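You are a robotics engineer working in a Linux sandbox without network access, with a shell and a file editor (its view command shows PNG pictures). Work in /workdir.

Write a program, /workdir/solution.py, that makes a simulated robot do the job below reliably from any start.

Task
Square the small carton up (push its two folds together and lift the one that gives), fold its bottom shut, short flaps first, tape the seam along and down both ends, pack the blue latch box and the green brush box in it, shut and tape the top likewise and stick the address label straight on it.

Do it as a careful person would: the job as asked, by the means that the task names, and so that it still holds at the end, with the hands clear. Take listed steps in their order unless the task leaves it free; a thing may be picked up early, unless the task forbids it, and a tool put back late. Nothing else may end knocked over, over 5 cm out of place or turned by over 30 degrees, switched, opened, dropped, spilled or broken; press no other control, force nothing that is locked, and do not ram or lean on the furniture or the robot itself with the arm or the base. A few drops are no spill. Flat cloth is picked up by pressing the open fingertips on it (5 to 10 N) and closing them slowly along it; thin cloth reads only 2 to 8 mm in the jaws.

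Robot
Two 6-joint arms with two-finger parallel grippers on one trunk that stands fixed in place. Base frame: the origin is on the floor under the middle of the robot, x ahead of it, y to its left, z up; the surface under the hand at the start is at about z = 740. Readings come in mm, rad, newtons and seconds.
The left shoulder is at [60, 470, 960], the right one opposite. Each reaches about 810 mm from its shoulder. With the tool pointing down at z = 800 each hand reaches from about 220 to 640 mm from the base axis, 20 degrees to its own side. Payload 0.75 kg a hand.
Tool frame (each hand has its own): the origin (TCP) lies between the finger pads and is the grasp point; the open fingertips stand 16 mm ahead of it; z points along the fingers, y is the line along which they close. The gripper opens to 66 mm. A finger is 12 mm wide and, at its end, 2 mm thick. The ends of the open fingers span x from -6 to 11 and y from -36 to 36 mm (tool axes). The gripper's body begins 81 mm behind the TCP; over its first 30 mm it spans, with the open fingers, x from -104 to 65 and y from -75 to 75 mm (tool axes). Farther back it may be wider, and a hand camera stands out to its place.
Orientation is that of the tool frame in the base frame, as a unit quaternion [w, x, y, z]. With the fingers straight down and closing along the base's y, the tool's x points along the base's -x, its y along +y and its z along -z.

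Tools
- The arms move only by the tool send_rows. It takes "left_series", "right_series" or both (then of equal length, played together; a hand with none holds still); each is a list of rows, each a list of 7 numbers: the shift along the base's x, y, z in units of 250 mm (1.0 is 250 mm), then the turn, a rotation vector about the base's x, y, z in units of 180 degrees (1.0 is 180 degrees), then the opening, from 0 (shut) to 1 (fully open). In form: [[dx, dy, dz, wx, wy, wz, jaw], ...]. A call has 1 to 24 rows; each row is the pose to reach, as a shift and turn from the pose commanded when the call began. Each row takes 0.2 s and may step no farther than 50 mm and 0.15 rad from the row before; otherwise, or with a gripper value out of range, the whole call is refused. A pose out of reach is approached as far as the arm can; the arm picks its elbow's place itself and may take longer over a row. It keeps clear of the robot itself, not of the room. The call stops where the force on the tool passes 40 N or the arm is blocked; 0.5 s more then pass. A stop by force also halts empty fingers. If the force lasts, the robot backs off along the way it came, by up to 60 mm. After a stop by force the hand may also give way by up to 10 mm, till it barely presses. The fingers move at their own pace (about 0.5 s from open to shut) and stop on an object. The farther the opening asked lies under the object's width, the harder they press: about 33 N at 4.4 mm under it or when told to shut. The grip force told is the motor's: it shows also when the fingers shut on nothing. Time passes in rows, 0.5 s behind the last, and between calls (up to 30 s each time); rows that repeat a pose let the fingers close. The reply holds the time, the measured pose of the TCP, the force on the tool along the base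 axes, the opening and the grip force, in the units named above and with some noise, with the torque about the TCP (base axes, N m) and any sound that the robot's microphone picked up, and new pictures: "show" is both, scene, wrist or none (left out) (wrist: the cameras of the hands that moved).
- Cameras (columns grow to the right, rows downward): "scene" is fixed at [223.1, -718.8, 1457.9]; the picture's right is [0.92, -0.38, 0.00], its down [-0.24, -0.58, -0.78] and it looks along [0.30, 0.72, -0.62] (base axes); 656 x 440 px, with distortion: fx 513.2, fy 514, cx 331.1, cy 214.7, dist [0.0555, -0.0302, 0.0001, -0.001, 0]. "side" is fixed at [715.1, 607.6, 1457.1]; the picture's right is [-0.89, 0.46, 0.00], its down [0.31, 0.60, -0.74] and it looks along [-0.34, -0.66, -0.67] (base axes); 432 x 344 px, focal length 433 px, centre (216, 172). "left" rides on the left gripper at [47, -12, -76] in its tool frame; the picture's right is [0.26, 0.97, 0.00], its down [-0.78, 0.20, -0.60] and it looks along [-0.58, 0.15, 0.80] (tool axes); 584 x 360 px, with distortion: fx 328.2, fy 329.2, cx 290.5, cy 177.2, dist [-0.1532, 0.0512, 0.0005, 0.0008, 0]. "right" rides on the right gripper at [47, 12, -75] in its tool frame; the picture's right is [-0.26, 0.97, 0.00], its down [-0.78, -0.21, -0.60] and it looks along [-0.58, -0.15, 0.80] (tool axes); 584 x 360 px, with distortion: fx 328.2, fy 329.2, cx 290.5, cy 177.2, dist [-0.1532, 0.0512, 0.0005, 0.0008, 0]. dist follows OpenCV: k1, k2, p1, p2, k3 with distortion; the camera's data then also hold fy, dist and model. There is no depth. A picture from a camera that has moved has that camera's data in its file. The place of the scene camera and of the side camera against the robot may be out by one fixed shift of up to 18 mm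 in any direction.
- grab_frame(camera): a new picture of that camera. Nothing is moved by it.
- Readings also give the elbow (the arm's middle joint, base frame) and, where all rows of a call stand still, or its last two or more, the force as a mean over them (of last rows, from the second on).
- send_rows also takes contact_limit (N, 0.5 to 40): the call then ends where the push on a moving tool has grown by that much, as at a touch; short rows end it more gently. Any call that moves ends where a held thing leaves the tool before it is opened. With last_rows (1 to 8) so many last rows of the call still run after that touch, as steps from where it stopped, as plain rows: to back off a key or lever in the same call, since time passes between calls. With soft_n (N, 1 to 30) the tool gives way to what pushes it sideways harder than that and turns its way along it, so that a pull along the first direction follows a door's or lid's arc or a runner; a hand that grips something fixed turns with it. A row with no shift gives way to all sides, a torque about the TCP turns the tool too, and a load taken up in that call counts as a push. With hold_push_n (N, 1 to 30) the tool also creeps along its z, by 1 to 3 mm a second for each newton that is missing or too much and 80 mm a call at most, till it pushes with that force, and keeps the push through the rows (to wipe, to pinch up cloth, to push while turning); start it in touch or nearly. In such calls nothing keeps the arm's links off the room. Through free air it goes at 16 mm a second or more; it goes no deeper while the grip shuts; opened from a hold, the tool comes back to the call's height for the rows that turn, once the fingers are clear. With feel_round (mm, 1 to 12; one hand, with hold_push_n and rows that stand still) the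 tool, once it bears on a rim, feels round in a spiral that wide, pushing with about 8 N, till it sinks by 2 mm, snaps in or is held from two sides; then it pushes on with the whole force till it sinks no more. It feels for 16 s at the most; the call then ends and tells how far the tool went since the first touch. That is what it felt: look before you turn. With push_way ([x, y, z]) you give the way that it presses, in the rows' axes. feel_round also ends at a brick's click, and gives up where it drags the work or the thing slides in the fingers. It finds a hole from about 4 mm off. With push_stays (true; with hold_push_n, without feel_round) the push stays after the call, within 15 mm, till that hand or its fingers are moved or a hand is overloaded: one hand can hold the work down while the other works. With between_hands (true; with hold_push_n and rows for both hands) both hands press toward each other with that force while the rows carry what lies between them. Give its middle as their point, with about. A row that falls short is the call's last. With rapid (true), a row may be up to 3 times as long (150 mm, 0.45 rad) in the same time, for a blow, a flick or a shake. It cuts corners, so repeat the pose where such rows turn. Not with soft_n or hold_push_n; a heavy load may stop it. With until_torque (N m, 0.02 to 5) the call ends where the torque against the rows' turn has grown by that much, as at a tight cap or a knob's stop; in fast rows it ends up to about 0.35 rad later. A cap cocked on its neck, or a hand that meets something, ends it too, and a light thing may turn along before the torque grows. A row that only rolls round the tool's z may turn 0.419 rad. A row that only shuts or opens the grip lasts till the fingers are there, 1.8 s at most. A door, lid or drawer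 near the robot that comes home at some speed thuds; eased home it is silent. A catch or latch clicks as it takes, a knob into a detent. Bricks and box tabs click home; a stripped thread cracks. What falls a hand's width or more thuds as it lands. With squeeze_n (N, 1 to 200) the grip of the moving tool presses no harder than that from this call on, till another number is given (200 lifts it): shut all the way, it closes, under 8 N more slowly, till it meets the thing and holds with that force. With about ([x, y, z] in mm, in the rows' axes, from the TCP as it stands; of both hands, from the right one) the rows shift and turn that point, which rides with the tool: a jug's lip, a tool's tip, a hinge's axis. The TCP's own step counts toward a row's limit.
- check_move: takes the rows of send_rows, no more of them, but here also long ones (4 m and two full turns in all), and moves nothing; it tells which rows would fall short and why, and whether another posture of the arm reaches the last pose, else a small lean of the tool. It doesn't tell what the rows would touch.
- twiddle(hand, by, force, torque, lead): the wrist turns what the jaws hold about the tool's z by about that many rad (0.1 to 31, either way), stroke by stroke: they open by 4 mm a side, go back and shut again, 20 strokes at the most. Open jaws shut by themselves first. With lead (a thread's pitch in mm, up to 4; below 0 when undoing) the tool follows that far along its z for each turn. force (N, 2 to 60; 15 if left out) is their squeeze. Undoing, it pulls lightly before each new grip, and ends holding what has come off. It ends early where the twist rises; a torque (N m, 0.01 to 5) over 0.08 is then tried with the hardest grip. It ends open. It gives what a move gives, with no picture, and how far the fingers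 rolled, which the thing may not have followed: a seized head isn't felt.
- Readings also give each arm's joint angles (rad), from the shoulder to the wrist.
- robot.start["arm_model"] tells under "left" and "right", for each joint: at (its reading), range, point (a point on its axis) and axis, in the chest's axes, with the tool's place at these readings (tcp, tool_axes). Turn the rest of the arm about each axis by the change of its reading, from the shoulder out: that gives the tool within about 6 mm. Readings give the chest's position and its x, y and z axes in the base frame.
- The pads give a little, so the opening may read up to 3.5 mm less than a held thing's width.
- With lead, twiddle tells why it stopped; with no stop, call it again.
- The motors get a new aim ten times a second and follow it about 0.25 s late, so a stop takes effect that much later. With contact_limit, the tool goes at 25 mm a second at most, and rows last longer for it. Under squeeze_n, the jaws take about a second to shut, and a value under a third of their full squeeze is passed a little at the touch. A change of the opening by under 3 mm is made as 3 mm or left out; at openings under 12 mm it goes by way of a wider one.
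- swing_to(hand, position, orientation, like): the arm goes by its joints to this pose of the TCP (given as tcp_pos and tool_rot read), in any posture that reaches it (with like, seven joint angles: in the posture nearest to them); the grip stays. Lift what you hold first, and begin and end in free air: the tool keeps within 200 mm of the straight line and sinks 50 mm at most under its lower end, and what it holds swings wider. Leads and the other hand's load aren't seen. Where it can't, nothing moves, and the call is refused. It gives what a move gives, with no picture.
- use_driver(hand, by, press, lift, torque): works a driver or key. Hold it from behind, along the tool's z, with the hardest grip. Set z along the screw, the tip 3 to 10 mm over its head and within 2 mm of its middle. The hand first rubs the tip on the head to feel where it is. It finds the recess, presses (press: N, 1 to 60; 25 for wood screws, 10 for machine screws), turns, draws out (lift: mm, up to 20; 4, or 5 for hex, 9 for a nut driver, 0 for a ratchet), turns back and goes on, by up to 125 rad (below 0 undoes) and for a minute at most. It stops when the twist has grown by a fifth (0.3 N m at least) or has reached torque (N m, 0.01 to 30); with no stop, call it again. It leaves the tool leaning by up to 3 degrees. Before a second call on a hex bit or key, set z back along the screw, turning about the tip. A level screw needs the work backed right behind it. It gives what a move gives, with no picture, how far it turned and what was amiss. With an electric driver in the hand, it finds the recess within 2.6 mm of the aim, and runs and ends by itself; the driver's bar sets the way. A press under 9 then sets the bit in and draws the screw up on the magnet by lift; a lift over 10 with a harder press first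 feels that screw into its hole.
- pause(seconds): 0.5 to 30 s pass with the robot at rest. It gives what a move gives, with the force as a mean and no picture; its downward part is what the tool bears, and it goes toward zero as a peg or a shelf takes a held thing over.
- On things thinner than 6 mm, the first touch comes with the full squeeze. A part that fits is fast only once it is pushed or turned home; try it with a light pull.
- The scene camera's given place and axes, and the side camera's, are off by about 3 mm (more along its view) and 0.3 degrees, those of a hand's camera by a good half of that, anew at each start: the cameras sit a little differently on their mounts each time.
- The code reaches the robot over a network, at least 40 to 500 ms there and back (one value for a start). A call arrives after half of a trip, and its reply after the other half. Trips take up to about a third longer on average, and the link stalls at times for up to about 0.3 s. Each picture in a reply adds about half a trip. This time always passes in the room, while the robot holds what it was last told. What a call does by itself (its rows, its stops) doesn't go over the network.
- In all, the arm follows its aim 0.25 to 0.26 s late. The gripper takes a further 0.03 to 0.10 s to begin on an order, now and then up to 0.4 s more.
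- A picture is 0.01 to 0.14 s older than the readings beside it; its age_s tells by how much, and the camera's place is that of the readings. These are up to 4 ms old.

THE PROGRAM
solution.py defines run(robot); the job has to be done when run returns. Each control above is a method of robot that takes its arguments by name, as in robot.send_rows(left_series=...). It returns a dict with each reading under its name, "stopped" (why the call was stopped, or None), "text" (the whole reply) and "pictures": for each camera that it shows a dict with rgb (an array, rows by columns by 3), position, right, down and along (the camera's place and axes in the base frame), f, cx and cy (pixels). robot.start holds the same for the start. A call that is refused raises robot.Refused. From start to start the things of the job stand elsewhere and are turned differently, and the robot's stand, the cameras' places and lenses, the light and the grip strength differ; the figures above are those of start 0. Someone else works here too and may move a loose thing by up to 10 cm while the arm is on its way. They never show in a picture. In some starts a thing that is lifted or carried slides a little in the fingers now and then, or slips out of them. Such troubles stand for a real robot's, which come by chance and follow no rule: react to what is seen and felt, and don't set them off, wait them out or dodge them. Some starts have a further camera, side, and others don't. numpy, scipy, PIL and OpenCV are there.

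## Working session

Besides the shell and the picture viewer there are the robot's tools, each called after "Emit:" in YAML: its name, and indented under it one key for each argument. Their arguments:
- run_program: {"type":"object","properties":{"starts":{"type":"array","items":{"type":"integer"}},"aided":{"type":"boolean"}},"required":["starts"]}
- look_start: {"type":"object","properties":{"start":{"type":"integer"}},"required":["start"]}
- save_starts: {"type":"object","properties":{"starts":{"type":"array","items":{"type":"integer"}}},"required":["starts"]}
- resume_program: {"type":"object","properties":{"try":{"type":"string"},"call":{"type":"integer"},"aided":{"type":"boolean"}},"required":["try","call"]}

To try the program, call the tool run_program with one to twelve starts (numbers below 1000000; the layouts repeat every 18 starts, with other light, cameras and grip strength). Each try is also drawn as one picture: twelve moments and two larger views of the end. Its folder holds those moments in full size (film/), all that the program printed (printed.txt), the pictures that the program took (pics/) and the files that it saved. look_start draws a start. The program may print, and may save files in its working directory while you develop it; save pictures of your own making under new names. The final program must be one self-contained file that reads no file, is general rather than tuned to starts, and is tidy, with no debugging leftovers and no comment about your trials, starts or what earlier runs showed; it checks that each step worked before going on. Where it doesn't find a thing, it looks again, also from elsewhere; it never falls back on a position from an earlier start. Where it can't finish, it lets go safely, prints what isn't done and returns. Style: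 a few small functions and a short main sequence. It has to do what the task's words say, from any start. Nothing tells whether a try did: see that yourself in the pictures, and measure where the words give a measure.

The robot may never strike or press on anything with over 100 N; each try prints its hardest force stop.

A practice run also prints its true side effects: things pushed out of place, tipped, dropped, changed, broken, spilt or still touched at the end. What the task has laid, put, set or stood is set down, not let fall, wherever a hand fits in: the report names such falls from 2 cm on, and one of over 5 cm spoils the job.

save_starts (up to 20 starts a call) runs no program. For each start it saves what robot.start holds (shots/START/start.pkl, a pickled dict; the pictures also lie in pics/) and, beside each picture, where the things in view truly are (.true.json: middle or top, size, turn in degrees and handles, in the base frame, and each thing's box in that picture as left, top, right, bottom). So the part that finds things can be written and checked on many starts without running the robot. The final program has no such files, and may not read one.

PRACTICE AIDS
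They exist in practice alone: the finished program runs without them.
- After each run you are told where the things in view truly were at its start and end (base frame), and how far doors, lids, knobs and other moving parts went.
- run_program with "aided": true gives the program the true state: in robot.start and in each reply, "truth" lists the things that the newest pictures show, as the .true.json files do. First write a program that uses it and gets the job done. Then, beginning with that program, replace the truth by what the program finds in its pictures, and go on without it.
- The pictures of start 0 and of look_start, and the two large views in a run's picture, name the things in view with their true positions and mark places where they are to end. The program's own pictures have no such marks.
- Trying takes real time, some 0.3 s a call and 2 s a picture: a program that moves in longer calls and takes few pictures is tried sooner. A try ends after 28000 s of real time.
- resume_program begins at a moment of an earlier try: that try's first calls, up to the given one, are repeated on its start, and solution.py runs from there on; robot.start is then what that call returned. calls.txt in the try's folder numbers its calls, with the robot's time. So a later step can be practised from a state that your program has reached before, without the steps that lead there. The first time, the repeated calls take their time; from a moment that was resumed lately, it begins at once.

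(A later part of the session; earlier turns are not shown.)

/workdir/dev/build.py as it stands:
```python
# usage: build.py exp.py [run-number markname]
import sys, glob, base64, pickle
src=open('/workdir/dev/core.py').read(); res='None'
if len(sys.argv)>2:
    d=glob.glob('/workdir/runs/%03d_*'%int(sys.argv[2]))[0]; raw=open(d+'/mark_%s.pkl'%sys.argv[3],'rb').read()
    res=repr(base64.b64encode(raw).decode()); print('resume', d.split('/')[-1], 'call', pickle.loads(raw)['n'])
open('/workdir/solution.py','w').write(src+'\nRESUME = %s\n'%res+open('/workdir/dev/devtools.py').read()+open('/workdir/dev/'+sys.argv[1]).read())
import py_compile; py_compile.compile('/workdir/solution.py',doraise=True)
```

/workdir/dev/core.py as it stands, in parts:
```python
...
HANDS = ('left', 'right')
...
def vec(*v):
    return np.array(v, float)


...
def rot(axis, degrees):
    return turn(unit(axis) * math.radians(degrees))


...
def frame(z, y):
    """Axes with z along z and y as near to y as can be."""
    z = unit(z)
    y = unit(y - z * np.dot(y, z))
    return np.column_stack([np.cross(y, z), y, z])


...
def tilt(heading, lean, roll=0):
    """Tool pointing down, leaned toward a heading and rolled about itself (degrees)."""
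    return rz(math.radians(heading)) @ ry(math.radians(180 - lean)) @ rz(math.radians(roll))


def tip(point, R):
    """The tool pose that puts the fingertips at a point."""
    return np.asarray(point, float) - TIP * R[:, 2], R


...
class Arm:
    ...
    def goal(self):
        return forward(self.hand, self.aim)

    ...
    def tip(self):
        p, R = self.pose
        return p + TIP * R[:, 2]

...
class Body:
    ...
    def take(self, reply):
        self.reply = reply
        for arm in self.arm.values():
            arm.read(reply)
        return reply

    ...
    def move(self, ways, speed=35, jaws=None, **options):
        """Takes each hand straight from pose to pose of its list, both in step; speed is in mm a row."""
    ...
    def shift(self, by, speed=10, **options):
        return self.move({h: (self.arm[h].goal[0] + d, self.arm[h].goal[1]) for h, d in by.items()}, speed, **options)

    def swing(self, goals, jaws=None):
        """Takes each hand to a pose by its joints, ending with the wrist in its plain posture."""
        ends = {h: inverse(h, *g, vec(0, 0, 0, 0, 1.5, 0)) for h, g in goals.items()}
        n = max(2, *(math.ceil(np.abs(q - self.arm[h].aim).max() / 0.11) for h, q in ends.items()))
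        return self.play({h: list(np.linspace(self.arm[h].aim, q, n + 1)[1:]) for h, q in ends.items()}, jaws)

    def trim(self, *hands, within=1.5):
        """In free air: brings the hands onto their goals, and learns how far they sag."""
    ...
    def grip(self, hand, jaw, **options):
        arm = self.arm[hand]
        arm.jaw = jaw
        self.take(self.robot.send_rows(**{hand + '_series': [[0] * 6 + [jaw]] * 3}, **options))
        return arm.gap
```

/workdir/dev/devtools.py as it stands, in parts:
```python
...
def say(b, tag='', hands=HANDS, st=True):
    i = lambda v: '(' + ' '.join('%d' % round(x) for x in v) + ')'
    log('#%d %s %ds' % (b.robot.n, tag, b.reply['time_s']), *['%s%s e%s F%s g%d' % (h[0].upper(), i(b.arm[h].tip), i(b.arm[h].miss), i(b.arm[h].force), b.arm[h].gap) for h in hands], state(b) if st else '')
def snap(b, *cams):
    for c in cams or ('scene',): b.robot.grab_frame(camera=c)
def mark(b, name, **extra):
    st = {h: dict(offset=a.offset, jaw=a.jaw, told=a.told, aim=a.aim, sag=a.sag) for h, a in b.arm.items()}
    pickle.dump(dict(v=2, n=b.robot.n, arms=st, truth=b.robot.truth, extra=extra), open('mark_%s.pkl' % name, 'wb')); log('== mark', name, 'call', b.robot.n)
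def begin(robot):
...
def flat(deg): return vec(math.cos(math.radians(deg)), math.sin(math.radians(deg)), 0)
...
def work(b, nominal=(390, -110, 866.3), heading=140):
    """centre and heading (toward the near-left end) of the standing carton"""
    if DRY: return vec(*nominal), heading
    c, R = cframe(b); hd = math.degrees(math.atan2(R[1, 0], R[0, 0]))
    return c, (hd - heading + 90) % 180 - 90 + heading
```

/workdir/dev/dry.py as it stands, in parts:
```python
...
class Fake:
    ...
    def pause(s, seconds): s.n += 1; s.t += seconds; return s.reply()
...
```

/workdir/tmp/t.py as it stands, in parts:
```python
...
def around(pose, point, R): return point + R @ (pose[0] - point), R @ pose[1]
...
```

View /workdir/tmp/a.png

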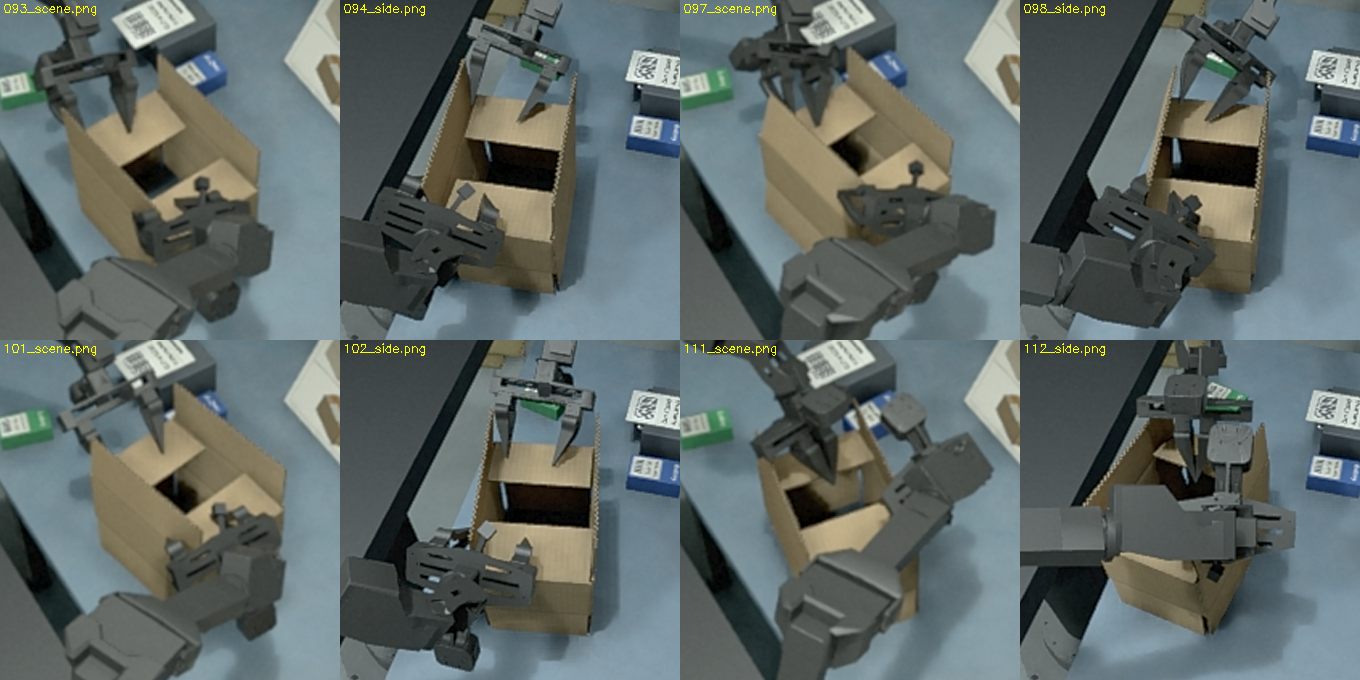

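```bash
cd /workdir
cat > dev/e12.py <<'E'
sg = {'left': 1, 'right': -1}
def seen(b):
    b.take(b.robot.pause(seconds=0.5)); c, hd = work(b, (386, -112, 866.3), 90); return c, flat(hd), hd
def prebend(b, h):
    c, d, hd = seen(b); e = sg[h] * d; H = c + 111.75 * e + 46.7 * Z; R0 = frame(-Z, Y * np.sign(b.arm[h].goal[1][1, 1] + 1e-3) * (d @ Y) * 0 + d); ax = np.cross(e, Z)
    P = lambda a, up=0: around((H + (60 + up) * Z, R0), H - 1.75 * e, rot(ax, a))
    b.swing({h: P(0, 60)}, jaws={h: 0.8}); b.move({h: P(0)}, 15); b.grip(h, 0)
    b.move({h: [P(x) for x in (15, 30, 45, 45, 33, 22)]}, 12); b.grip(h, .6); b.move({h: [P(20, 55), (H + 60 * e + 130 * Z, R0)]}); say(b, 'pre', [h])
def op(b, hands, side, path, lean=50):
    c, d, hd = seen(b); n = side * flat(hd - 90); ax = np.cross(n, Z)
    Rs = {h: tilt(hd + 90 + 90 * sg[h], lean, 180) for h in hands}
    P = lambda h, s, y, z, th, gap: tip(c + sg[h] * (110 - s) * d + (75 - y) * n + (50.7 + z) * Z, rot(ax, th) @ Rs[h])
    for i, (tag, speed, pts) in enumerate(path):
        jaws = {h: pts[-1][4] / 66 for h in hands}
        if i == 0: b.swing({h: P(h, *pts[0]) for h in hands}, jaws)
        b.move({h: [P(h, *p) for p in pts] for h in hands}, speed, jaws)
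        if i == 0: b.trim(*hands)
        say(b, tag, hands)
        if tag in ('deep', 'r55', 'r92'): snap(b, 'side')
ROLL = [('r70', 8, [(40, 26, 15, 70, 12)]), ('r85', 8, [(30, 48, 16, 85, 12)]), ('r92', 6, [(16, 58, 9, 92, 12)]), ('off', 8, [(-15, 58, 12, 92, 12)]), ('away', 25, [(-45, 30, 60, 50, 40)])]
def run(robot):
    b = begin(robot); snap(b, 'scene')
    b.move({'left': (vec(330, 230, 1040), tilt(0, 0))}); prebend(b, 'right'); b.shift({'right': vec(-30, -90, 0)}, 30); prebend(b, 'left'); mark(b, 'pre')
    op(b, HANDS, -1, [('ready', 30, [(-35, -2, 80, 0, 60), (-20, -2, 44, 0, 60)]), ('in', 12, [(10, -2, 44, 0, 60)]), ('capture', 6, [(14, -2, 43, 0, 22)]),
        ('short', 10, [(32, -2, 29, 0, 22), (41, -2, 6, 0, 22)]), ('deep', 6, [(41, -2, -15, 0, 14)]), ('r20', 8, [(41, -4, -12, 20, 12)]), ('r40', 8, [(41, -2, -3, 40, 12)]), ('r55', 8, [(41, 11, 8, 55, 12)])] + ROLL)
    mark(b, 'near')
    op(b, ['right'], 1, [('ready', 30, [(-35, -2, 80, 0, 60), (-20, -2, 35, 0, 60)]), ('in', 12, [(35, -2, 30, 0, 60)]), ('capture', 6, [(38, -2, 26, 0, 12)]),
        ('r30', 8, [(40, 8, 25, 30, 12)]), ('r55', 8, [(40, 18, 20, 55, 12)])] + ROLL)
    snap(b, 'scene', 'side'); mark(b, 'far')
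E
python3 dev/build.py e12.py 26 stood && python3 dev/dry.py
```

```text
resume 026_start13 call 49
#61 {'left reach>595': 10}
#62 {'left reach>595': 10}
#63 {'left reach>595': 10}
#64 {'left reach>595': 10, 'left q5': 12}
#65 {'left reach>595': 10}
#66 {'left reach>595': 10, 'left q5': 0}
dry ok: 98 s, calls 100
```

```bash
cd /workdir; ls; ls dev
```

```text
__pycache__
dev
pics
runs
shots
solution.py
start0
tmp
build.py
calib_test.py
calls.py
core.py
crop.py
devtools.py
dry.py
e1.py
e10.py
e11.py
e12.py
e2.py
e3.py
e4.py
e5.py
e6.py
e7.py
e8.py
e9.py
jointdata.py
kin.py
last.sh
layouts.py
lib0.py
mont.py
vis.py
```

```bash
cd /workdir; cat dev/core.py; echo ------; cat dev/devtools.py
```

```text
import math
import cv2
import numpy as np
from scipy.ndimage import map_coordinates
from scipy.optimize import least_squares
from scipy.spatial.transform import Rotation

X, Y, Z = np.eye(3)
HANDS = ('left', 'right')
SIDE = {'left': -1, 'right': 1}
SHOULDER = {'left': np.array([60., 470., 960.]), 'right': np.array([60., -470., 960.])}
UPPER, CRANK, FORE, HAND, TIP = 300., 60., 300., 199.7, 16.
LOW = np.array([-3.05, -1.81, 0.04, -3.05, -1.83, -3.05])
HIGH = np.array([3.05, 1.22, 3.10, 3.05, 2.19, 3.05])
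LAG = np.radians([0.18, 1.2, 0.53, 0.13, 0.17, 0.2])
TABLE = 740.


def vec(*v):
    return np.array(v, float)


def unit(v):
    return np.asarray(v, float) / np.linalg.norm(v)


def turn(w):
    return Rotation.from_rotvec(w).as_matrix()


def rot(axis, degrees):
    return turn(unit(axis) * math.radians(degrees))


def rotvec(R):
    return Rotation.from_matrix(R).as_rotvec()


def frame(z, y):
    """Axes with z along z and y as near to y as can be."""
    z = unit(z)
    y = unit(y - z * np.dot(y, z))
    return np.column_stack([np.cross(y, z), y, z])


def ry(a):
    c, s = math.cos(a), math.sin(a)
    return np.array([[c, 0, s], [0, 1, 0], [-s, 0, c]])


def rz(a):
    c, s = math.cos(a), math.sin(a)
    return np.array([[c, -s, 0], [s, c, 0], [0, 0, 1]])


def tilt(heading, lean, roll=0):
    """Tool pointing down, leaned toward a heading and rolled about itself (degrees)."""
    return rz(math.radians(heading)) @ ry(math.radians(180 - lean)) @ rz(math.radians(roll))


def tip(point, R):
    """The tool pose that puts the fingertips at a point."""
    return np.asarray(point, float) - TIP * R[:, 2], R


def forward(hand, q):
    s = SIDE[hand]
    waist = rz(s * q[0])
    fore = waist @ ry(q[1] + q[2])
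    R = fore @ rz(s * q[3]) @ ry(q[4]) @ rz(s * q[5])
    return SHOULDER[hand] + waist @ ry(q[1]) @ vec(CRANK, 0, UPPER) + FORE * fore[:, 2] + HAND * R[:, 2], R


def inverse(hand, p, R, near):
    """Joint angles for a tool pose, in the posture nearest to near; beyond reach the arm is stretched."""
    s = SIDE[hand]
    w = p - HAND * R[:, 2] - SHOULDER[hand]
    upper, crank = math.hypot(UPPER, CRANK), math.atan2(CRANK, UPPER)
    d = min(np.linalg.norm(w), upper + FORE - 1)
    bend = math.acos((d * d - upper ** 2 - FORE ** 2) / (2 * upper * FORE))
    lift = math.atan2(math.hypot(w[0], w[1]), w[2]) - math.atan2(FORE * math.sin(bend), upper + FORE * math.cos(bend))
    q = [s * math.atan2(w[1], w[0]), lift - crank, bend + crank]
    M = (rz(s * q[0]) @ ry(q[1] + q[2])).T @ R
    options = []
    for k in (1, -1):
        wrist = vec(s * math.atan2(k * M[1, 2], k * M[0, 2]), k * math.acos(np.clip(M[2, 2], -1, 1)),
                    s * math.atan2(k * M[2, 1], -k * M[2, 0]))
        wrist += 2 * math.pi * np.round((near[3:] - wrist) / (2 * math.pi))
        options.append(np.r_[q, wrist])
    return min(options, key=lambda o: np.abs(o - near).sum())


def droop(hand, q):
    """How far the arm's weight turns its joints from where they are told to be."""
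    p, R = forward(hand, q)
    return np.radians([0, 0.0027 * math.hypot(*(p - 100 * R[:, 2] - SHOULDER[hand])[:2]), 0.22, 0, 0, 0])


def blend(a, b, t):
    return a[0] + t * (b[0] - a[0]), turn(t * rotvec(b[1] @ a[1].T)) @ a[1]


def steps(a, b, mm, rad):
    return max(1, math.ceil(np.linalg.norm(b[0] - a[0]) / mm - 1e-6), math.ceil(np.linalg.norm(rotvec(b[1] @ a[1].T)) / rad - 1e-6))


class Arm:
    """One arm: where it truly is, where it was told to be, and what lies between the two."""

    def __init__(self, hand, reply):
        self.hand, self.offset, self.jaw = hand, np.zeros(6), 1.
        self.read(reply)
        self.settle()
        self.told = forward(hand, self.q - droop(hand, self.q))[0], frame(-Z, self.reading[1][:, 1])

    def read(self, reply):
        w, x, y, z = reply[self.hand + '_tool_rot']
        self.reading = vec(*reply[self.hand + '_tcp_pos']), Rotation.from_quat([x, y, z, w]).as_matrix()
        self.q = inverse(self.hand, *self.reading, np.delete(reply[self.hand + '_joint angles'], 2))
        self.gap, self.force = reply[self.hand + '_finger_gap'], vec(*reply[self.hand + '_contact_force'])

    def settle(self):
        self.told, self.aim, self.sag = self.reading, self.q + self.offset, np.zeros(6)

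    @property
    def pose(self):
        return forward(self.hand, self.q + self.offset)

    @property
    def goal(self):
        return forward(self.hand, self.aim)

    @property
    def tip(self):
        p, R = self.pose
        return p + TIP * R[:, 2]

    @property
    def miss(self):
        return self.pose[0] - self.goal[0]

    def commands(self, joints):
        """Poses to command for a run of true joint angles, leading each joint by its friction."""
        poses, play, held = [], np.zeros(6), self.aim.copy()
        for q in joints:
            play = np.clip(play + (q - held) / math.radians(0.15), -1, 1)
            held = q
            rest = q - self.offset + self.sag - droop(self.hand, q)
            poses.append(forward(self.hand, rest + LAG * play))
        return poses + [poses[-1], forward(self.hand, rest)]


class Body:
    """Both arms, moved by true poses."""

    def __init__(self, robot):
        self.robot, self.reply = robot, robot.start
        self.arm = {h: Arm(h, robot.start) for h in HANDS}
        self.left, self.right = self.arm['left'], self.arm['right']

    def take(self, reply):
        self.reply = reply
        for arm in self.arm.values():
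            arm.read(reply)
        return reply

    def play(self, joints, jaws=None, **options):
        """Runs the arms through lists of joint angles, one a row. False if the robot stopped them."""
        poses = {h: [self.arm[h].told] + self.arm[h].commands(q) for h, q in joints.items()}
        rows = {h: [] for h in poses}
        for i in range(1, len(next(iter(poses.values())))):
            n = max(steps(p[i - 1], p[i], 48, 0.145) for p in poses.values())
            for h, p in poses.items():
                rows[h] += [blend(p[i - 1], p[i], k / n) for k in range(1, n + 1)]
        count = len(next(iter(rows.values())))
        opening = {h: np.linspace(self.arm[h].jaw, (jaws or {}).get(h, self.arm[h].jaw), count - 1)[1:] for h in rows}
        for chunk in np.array_split(np.arange(count), math.ceil(count / 24)):
            series = {h + '_series': [] for h in rows}
            for h in rows:
                p0, R0 = self.arm[h].told
                for i in chunk:
                    p, R = rows[h][i]
                    self.arm[h].jaw = opening[h][min(i, count - 3)]
                    series[h + '_series'].append(np.r_[(p - p0) / 250, rotvec(R @ R0.T) / math.pi, self.arm[h].jaw].tolist())
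            stopped = self.take(self.robot.send_rows(**series, **options))['stopped']
            for h in rows:
                if stopped:
                    self.arm[h].settle()
                else:
                    self.arm[h].told = rows[h][chunk[-1]]
            if stopped:
                return False
        for h, q in joints.items():
            self.arm[h].aim = q[-1]
        return True

    def move(self, ways, speed=35, jaws=None, **options):
        """Takes each hand straight from pose to pose of its list, both in step; speed is in mm a row."""
        ways = {h: [self.arm[h].goal] + (w if isinstance(w, list) else [w]) for h, w in ways.items()}
        joints = {h: [self.arm[h].aim] for h in ways}
        for i in range(1, len(next(iter(ways.values())))):
            n = max(steps(w[i - 1], w[i], speed, min(0.12, speed / 120)) for w in ways.values())
            for h, w in ways.items():
                for k in range(1, n + 1):
                    joints[h].append(inverse(h, *blend(w[i - 1], w[i], k / n), joints[h][-1]))
        return self.play({h: q[1:] for h, q in joints.items()}, jaws, **options)

    def shift(self, by, speed=10, **options):
        return self.move({h: (self.arm[h].goal[0] + d, self.arm[h].goal[1]) for h, d in by.items()}, speed, **options)

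    def swing(self, goals, jaws=None):
        """Takes each hand to a pose by its joints, ending with the wrist in its plain posture."""
        ends = {h: inverse(h, *g, vec(0, 0, 0, 0, 1.5, 0)) for h, g in goals.items()}
        n = max(2, *(math.ceil(np.abs(q - self.arm[h].aim).max() / 0.11) for h, q in ends.items()))
        return self.play({h: list(np.linspace(self.arm[h].aim, q, n + 1)[1:]) for h, q in ends.items()}, jaws)

    def trim(self, *hands, within=1.5):
        """In free air: brings the hands onto their goals, and learns how far they sag."""
        for _ in range(3):
            off = [h for h in hands if np.linalg.norm(self.arm[h].miss) > within]
            if not off:
                return
            aims = {h: [self.arm[h].aim] for h in off}
            for arm in (self.arm[h] for h in off):
                arm.sag = arm.sag + 0.7 * (arm.aim - arm.q - arm.offset)
                arm.aim = arm.q + arm.offset
            self.play(aims)

    def grip(self, hand, jaw, **options):
        arm = self.arm[hand]
        arm.jaw = jaw
        self.take(self.robot.send_rows(**{hand + '_series': [[0] * 6 + [jaw]] * 3}, **options))
        return arm.gap
------
import pickle
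np.set_printoptions(precision=1, suppress=True, linewidth=200)
LOG = open('log.txt', 'w')
def log(*a): print(*a, file=LOG, flush=True)
class Rec:
    def __init__(s, robot):
        s._r = robot; s.start = robot.start; s.Refused = robot.Refused; s.f = open('calls.pkl', 'wb'); s.n = 0; s.body = None; s.truth = {}
        pickle.dump(('start', {}, s.strip(robot.start), None), s.f)
    def strip(s, r): return {k: (v if k != 'pictures' else {c: {a: b for a, b in p.items() if a != 'rgb'} for c, p in v.items()}) for k, v in r.items()}
    def __getattr__(s, n):
        def f(**k):
            r = getattr(s._r, n)(**k); s.n += 1
            pickle.dump((n, k, s.strip(r), None), s.f); s.f.flush()
            s.truth.update({t['name']: t for t in r.get('truth', [])})
            if r.get('stopped'): log('  #%d STOP' % s.n, r['stopped'][:110])
            for l in r['text'].split('\n'):
                if 'sound' in l or 'heard' in l or 'microphone' in l: log('  #%d' % s.n, l[:100])
            return r
        return f
def state(b):
    T = {t['name']: t for t in b.reply.get('truth', [])}
    f = lambda n: ('%d' % round(T['small carton ' + n]['now'])) if 'small carton ' + n in T else '?'
    w = f('left wall') if f('left wall') != '?' else f('right wall')
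    s = 'w%s' % w + ''.join(' %s[%s]' % (e[0], ' '.join(f('%s %s flap' % (k, e)) for k in ('left', 'right', 'front', 'back'))) for e in ('bottom', 'top'))
    return s + ' ' + cstate(b)
def say(b, tag='', hands=HANDS, st=True):
    i = lambda v: '(' + ' '.join('%d' % round(x) for x in v) + ')'
    log('#%d %s %ds' % (b.robot.n, tag, b.reply['time_s']), *['%s%s e%s F%s g%d' % (h[0].upper(), i(b.arm[h].tip), i(b.arm[h].miss), i(b.arm[h].force), b.arm[h].gap) for h in hands], state(b) if st else '')
def snap(b, *cams):
    for c in cams or ('scene',): b.robot.grab_frame(camera=c)
def mark(b, name, **extra):
    st = {h: dict(offset=a.offset, jaw=a.jaw, told=a.told, aim=a.aim, sag=a.sag) for h, a in b.arm.items()}
    pickle.dump(dict(v=2, n=b.robot.n, arms=st, truth=b.robot.truth, extra=extra), open('mark_%s.pkl' % name, 'wb')); log('== mark', name, 'call', b.robot.n)
def begin(robot):
    b = Body(Rec(robot)); b.extra = {}
    b.robot.truth.update({t['name']: t for t in robot.start.get('truth', [])})
    if RESUME:
        import base64
        st = pickle.loads(base64.b64decode(RESUME)); b.robot.n = st['n']; b.extra = st['extra']
        b.robot.truth = {**st['truth'], **b.robot.truth}
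        for h, a in b.arm.items(): a.__dict__.update(st['arms'][h])
        if 'v' not in st:
            for a, w in ((b.left, [.86, -.73, .08]), (b.right, [-.96, -.86, .06])):
                a.told = a.told[0] + vec(0, -.9, 8.5), a.told[1] @ turn(np.radians(w)); a.sag = np.zeros(6)
        return b
    b.left.offset = np.radians([1.5, .1, .35, -3.5, -1.7, 1.5]); b.right.offset = np.radians([.4, .8, -.4, -2.2, .46, -1.3])
    for a in b.arm.values(): a.aim = a.q + a.offset; a.jaw = 1. if a.gap > 60 else 0.
    return b
def at(point, R, local): return np.asarray(point, float) - R @ np.asarray(local, float), R
def where(arm, local): return arm.pose[0] + arm.pose[1] @ np.asarray(local, float)
def servo(b, h, target, local=(0, 0, 16), axes=(0, 1, 2), n=4, tol=0.7):
    for _ in range(n):
        d = np.zeros(3); e = np.asarray(target, float) - where(b.arm[h], local)
        d[list(axes)] = e[list(axes)]
        if np.linalg.norm(d) < tol: break
        b.shift({h: d * 0.9}, 5)
def wall(b): return b.robot.truth['small carton left wall']['now']
def cframe(b):
    """true carton frame: centre, axes (e1 to left wall, e2 front->back, e3 bottom->top)"""
    T = {t['name']: t for t in b.reply['truth']}; A, P = [], []
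    for n, d, h in (('left', vec(111.75, 0, 0), 46.7), ('right', vec(-111.75, 0, 0), 46.7), ('back', vec(0, 76.75, 0), 50.7), ('front', vec(0, -76.75, 0), 50.7)):
        w = T.get('small carton %s wall' % n if n != 'front' else 'small carton')
        if w: A.append(d); P.append(w['centre'])
        for e, s in (('bottom', -1), ('top', 1)):
            f = T.get('small carton %s %s flap' % (n, e))
            if f: A.append(d + s * h * Z); P.append(f['pivot'])
    A, P = np.array(A), np.array(P, float)
    R = Rotation.align_vectors(P - P.mean(0), A - A.mean(0))[0].as_matrix()
    return P.mean(0) - R @ A.mean(0), R
def cstate(b):
    try: c, R = cframe(b)
    except Exception: return ''
    return 'c(%d %d %d) h%d e1z%.2f e2z%.2f e3z%.2f' % (*c, math.degrees(math.atan2(R[1, 0], R[0, 0])), *R[2])
def around(pose, point, R): return point + R @ (pose[0] - point), R @ pose[1]
def flat(deg): return vec(math.cos(math.radians(deg)), math.sin(math.radians(deg)), 0)
def look_pose(hand, eye, target, up, row=80):
    """Tool pose that puts the hand camera at eye, with target on the middle column at this row; up is the picture's up."""
    s = -SIDE[hand]; right = unit([.26 * s, .97, 0]); along = unit([-.58, .15 * s, .80]); down = np.cross(along, right)
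    ray = unit(along + down * (row - 177) / 329)
    R = frame(np.asarray(target, float) - eye, up) @ frame(ray, -down).T
    return eye - R @ vec(47, -12 * s, -75.5), R
DRY = False
def work(b, nominal=(390, -110, 866.3), heading=140):
    """centre and heading (toward the near-left end) of the standing carton"""
    if DRY: return vec(*nominal), heading
    c, R = cframe(b); hd = math.degrees(math.atan2(R[1, 0], R[0, 0]))
    return c, (hd - heading + 90) % 180 - 90 + heading
```

```bash
cd /workdir; cat dev/e12.py; echo -----; cat dev/build.py; echo -----; cat dev/dry.py
```

```text
sg = {'left': 1, 'right': -1}
def seen(b):
    b.take(b.robot.pause(seconds=0.5)); c, hd = work(b, (386, -112, 866.3), 90); return c, flat(hd), hd
def prebend(b, h):
    c, d, hd = seen(b); e = sg[h] * d; H = c + 111.75 * e + 46.7 * Z; R0 = frame(-Z, Y * np.sign(b.arm[h].goal[1][1, 1] + 1e-3) * (d @ Y) * 0 + d); ax = np.cross(e, Z)
    P = lambda a, up=0: around((H + (60 + up) * Z, R0), H - 1.75 * e, rot(ax, a))
    b.swing({h: P(0, 60)}, jaws={h: 0.8}); b.move({h: P(0)}, 15); b.grip(h, 0)
    b.move({h: [P(x) for x in (15, 30, 45, 45, 33, 22)]}, 12); b.grip(h, .6); b.move({h: [P(20, 55), (H + 60 * e + 130 * Z, R0)]}); say(b, 'pre', [h])
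def op(b, hands, side, path, lean=50):
    c, d, hd = seen(b); n = side * flat(hd - 90); ax = np.cross(n, Z)
    Rs = {h: tilt(hd + 90 + 90 * sg[h], lean, 180) for h in hands}
    P = lambda h, s, y, z, th, gap: tip(c + sg[h] * (110 - s) * d + (75 - y) * n + (50.7 + z) * Z, rot(ax, th) @ Rs[h])
    for i, (tag, speed, pts) in enumerate(path):
        jaws = {h: pts[-1][4] / 66 for h in hands}
        if i == 0: b.swing({h: P(h, *pts[0]) for h in hands}, jaws)
        b.move({h: [P(h, *p) for p in pts] for h in hands}, speed, jaws)
        if i == 0: b.trim(*hands)
        say(b, tag, hands)
        if tag in ('deep', 'r55', 'r92'): snap(b, 'side')
ROLL = [('r70', 8, [(40, 26, 15, 70, 12)]), ('r85', 8, [(30, 48, 16, 85, 12)]), ('r92', 6, [(16, 58, 9, 92, 12)]), ('off', 8, [(-15, 58, 12, 92, 12)]), ('away', 25, [(-45, 30, 60, 50, 40)])]
def run(robot):
    b = begin(robot); snap(b, 'scene')
    b.move({'left': (vec(330, 230, 1040), tilt(0, 0))}); prebend(b, 'right'); b.shift({'right': vec(-30, -90, 0)}, 30); prebend(b, 'left'); mark(b, 'pre')
    op(b, HANDS, -1, [('ready', 30, [(-35, -2, 80, 0, 60), (-20, -2, 44, 0, 60)]), ('in', 12, [(10, -2, 44, 0, 60)]), ('capture', 6, [(14, -2, 43, 0, 22)]),
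        ('short', 10, [(32, -2, 29, 0, 22), (41, -2, 6, 0, 22)]), ('deep', 6, [(41, -2, -15, 0, 14)]), ('r20', 8, [(41, -4, -12, 20, 12)]), ('r40', 8, [(41, -2, -3, 40, 12)]), ('r55', 8, [(41, 11, 8, 55, 12)])] + ROLL)
    mark(b, 'near')
    op(b, ['right'], 1, [('ready', 30, [(-35, -2, 80, 0, 60), (-20, -2, 35, 0, 60)]), ('in', 12, [(35, -2, 30, 0, 60)]), ('capture', 6, [(38, -2, 26, 0, 12)]),
        ('r30', 8, [(40, 8, 25, 30, 12)]), ('r55', 8, [(40, 18, 20, 55, 12)])] + ROLL)
    snap(b, 'scene', 'side'); mark(b, 'far')
-----
# usage: build.py exp.py [run-number markname]
import sys, glob, base64, pickle
src=open('/workdir/dev/core.py').read(); res='None'
if len(sys.argv)>2:
    d=glob.glob('/workdir/runs/%03d_*'%int(sys.argv[2]))[0]; raw=open(d+'/mark_%s.pkl'%sys.argv[3],'rb').read()
    res=repr(base64.b64encode(raw).decode()); print('resume', d.split('/')[-1], 'call', pickle.loads(raw)['n'])
open('/workdir/solution.py','w').write(src+'\nRESUME = %s\n'%res+open('/workdir/dev/devtools.py').read()+open('/workdir/dev/'+sys.argv[1]).read())
import py_compile; py_compile.compile('/workdir/solution.py',doraise=True)
-----
"""Dry run of solution.py against a perfect robot: reports joint limits, reach, and hand-to-table/hand-to-hand clearances."""
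import sys, os, pickle, base64, json, glob, numpy as np
sys.path.insert(0, '/workdir'); os.chdir('/workdir/tmp')
import importlib.util
spec = importlib.util.spec_from_file_location('sol', '/workdir/solution.py'); S = importlib.util.module_from_spec(spec); spec.loader.exec_module(S)
from scipy.spatial.transform import Rotation
def hull(jaw):
    g = 2 + 33 * jaw
    P = [(x, s * g, 16) for x in (-6, 11) for s in (1, -1)] + [(x, s * (g + 10), -40) for x in (-10, 15) for s in (1, -1)]
    P += [(x, y, z) for x in (-25, 0, 25) for y in (-75, -40, 0, 40, 75) for z in (-81, -111)]
    P += [(x, y, z) for x in (-104, -65, 65) for y in (-25, 25) for z in (-81, -125)]
    P += [(x, y, z) for x in (-30, 30) for y in (-30, 30) for z in (-150, -200)]
    return np.array(P, float)
class Fake:
    class Refused(Exception): pass
    def __init__(s):
        s.start = pickle.load(open('/workdir/shots/13/start.pkl', 'rb')); s.t = 0; s.n = 0
        s.off = {'left': np.radians([1.5, .1, .35, -3.5, -1.7, 1.5]), 'right': np.radians([.4, .8, -.4, -2.2, .46, -1.3])}
        s.told, s.q, s.jaw, s.sag = {}, {}, {}, {h: np.zeros(6) for h in S.HANDS}
        from layouts import layout
        s.truth = list(layout(13).values())
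        if 'yellow tape gun' not in [t['name'] for t in s.truth]: s.truth.append(dict(name='yellow tape gun', centre=[459, -476, 769], yaw=10, handles=[[370, -509, 769]]))
        for h in S.HANDS:
            a = S.Arm(h, s.start); s.told[h], s.q[h], s.jaw[h] = a.told, a.q - S.droop(h, a.q), 1.
        if getattr(S, 'RESUME', None):
            st = pickle.loads(base64.b64decode(S.RESUME)); s.n = st['n']; s.truth = list({**{t['name']: t for t in s.truth}, **st['truth']}.values())
            for h in S.HANDS:
                a = st['arms'][h]; s.told[h], s.q[h], s.jaw[h], s.sag[h], s.off[h] = a['told'], a['aim'] - a['offset'] + a['sag'], a['jaw'], a['sag'], a['offset']
                s.q[h] = s.q[h] - S.droop(h, a['aim'])
                if 'v' not in st: s.told[h] = (a['told'][0] + S.vec(0, -.9, 8.5), a['told'][1] @ S.turn(np.radians([.86, -.73, .08] if h == 'left' else [-.96, -.86, .06]))); s.q[h] = s.q[h] - a['sag']; s.sag[h] = np.zeros(6)
        s.start = dict(s.start, **s.reply())
    def reply(s):
        r = dict(time_s=s.t, stopped=None, text='', pictures={}, truth=s.truth)
        for h in S.HANDS:
            q = s.q[h] - s.sag[h] + S.droop(h, s.q[h]); p, R = S.forward(h, q); x, y, z, w = Rotation.from_matrix(R).as_quat()
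            r.update({h + '_tcp_pos': list(p), h + '_tool_rot': [w, x, y, z], h + '_joint angles': list(np.insert(q, 2, 0)), h + '_finger_gap': 66 * s.jaw[h], h + '_contact_force': [0, 0, 0]})
        return r
    def send_rows(s, left_series=None, right_series=None, **k):
        s.n += 1; ser = {h: r for h, r in (('left', left_series), ('right', right_series)) if r}; base = dict(s.told); W = {}
        def warn(key, v):
            if v > 0: W[key] = max(W.get(key, 0), v)
        n = len(next(iter(ser.values()))); assert n <= 24
        for i in range(n):
            for h, rows in ser.items():
                r = np.array(rows[i]); p, R = base[h][0] + 250 * r[:3], S.turn(r[3:6] * np.pi) @ base[h][1]
                assert np.linalg.norm(p - s.told[h][0]) <= 50.01 and np.linalg.norm(S.rotvec(R @ s.told[h][1].T)) <= .1501
                q = S.inverse(h, p, R, s.q[h]); warn(h + ' jump', np.degrees(np.abs(q - s.q[h]).max()) - 20)
                s.told[h], s.q[h], s.jaw[h] = (p, R), q, r[6]
                warn(h + ' reach>595', np.linalg.norm(p - S.HAND * R[:, 2] - S.SHOULDER[h]) - 595)
                for j in range(6): warn('%s q%d' % (h, j + 1), np.degrees(max(S.LOW[j] - q[j], q[j] - S.HIGH[j])))
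                warn(h + ' singular', 12 - abs(np.degrees(q[4])))
            P = {}
            for h in S.HANDS:
                p, R = S.forward(h, s.q[h] - s.sag[h] + S.droop(h, s.q[h]) + s.off[h]); P[h] = p + hull(s.jaw[h]) @ R.T
                warn(h + ' body<760', 760 - P[h][8:, 2].min())
                warn(h + ' platform', np.minimum(190 - P[h][:, 0], 850 - P[h][:, 2]).max())
            warn('hands<35', 35 - np.linalg.norm(P['left'][:, None] - P['right'][None], axis=2).min())
        s.t += .2 * n + .9
        if W: print('#%d' % s.n, {k: round(float(v)) for k, v in W.items()})
        return s.reply()
    def grab_frame(s, camera): s.n += 1; return dict(text='', pictures={}, truth=s.truth)
    def pause(s, seconds): s.n += 1; s.t += seconds; return s.reply()
sys.path.insert(0, '/workdir/dev')
S.DRY = True; f = Fake(); S.run(f); print('dry ok: %d s, calls %d' % (f.t, f.n))
```

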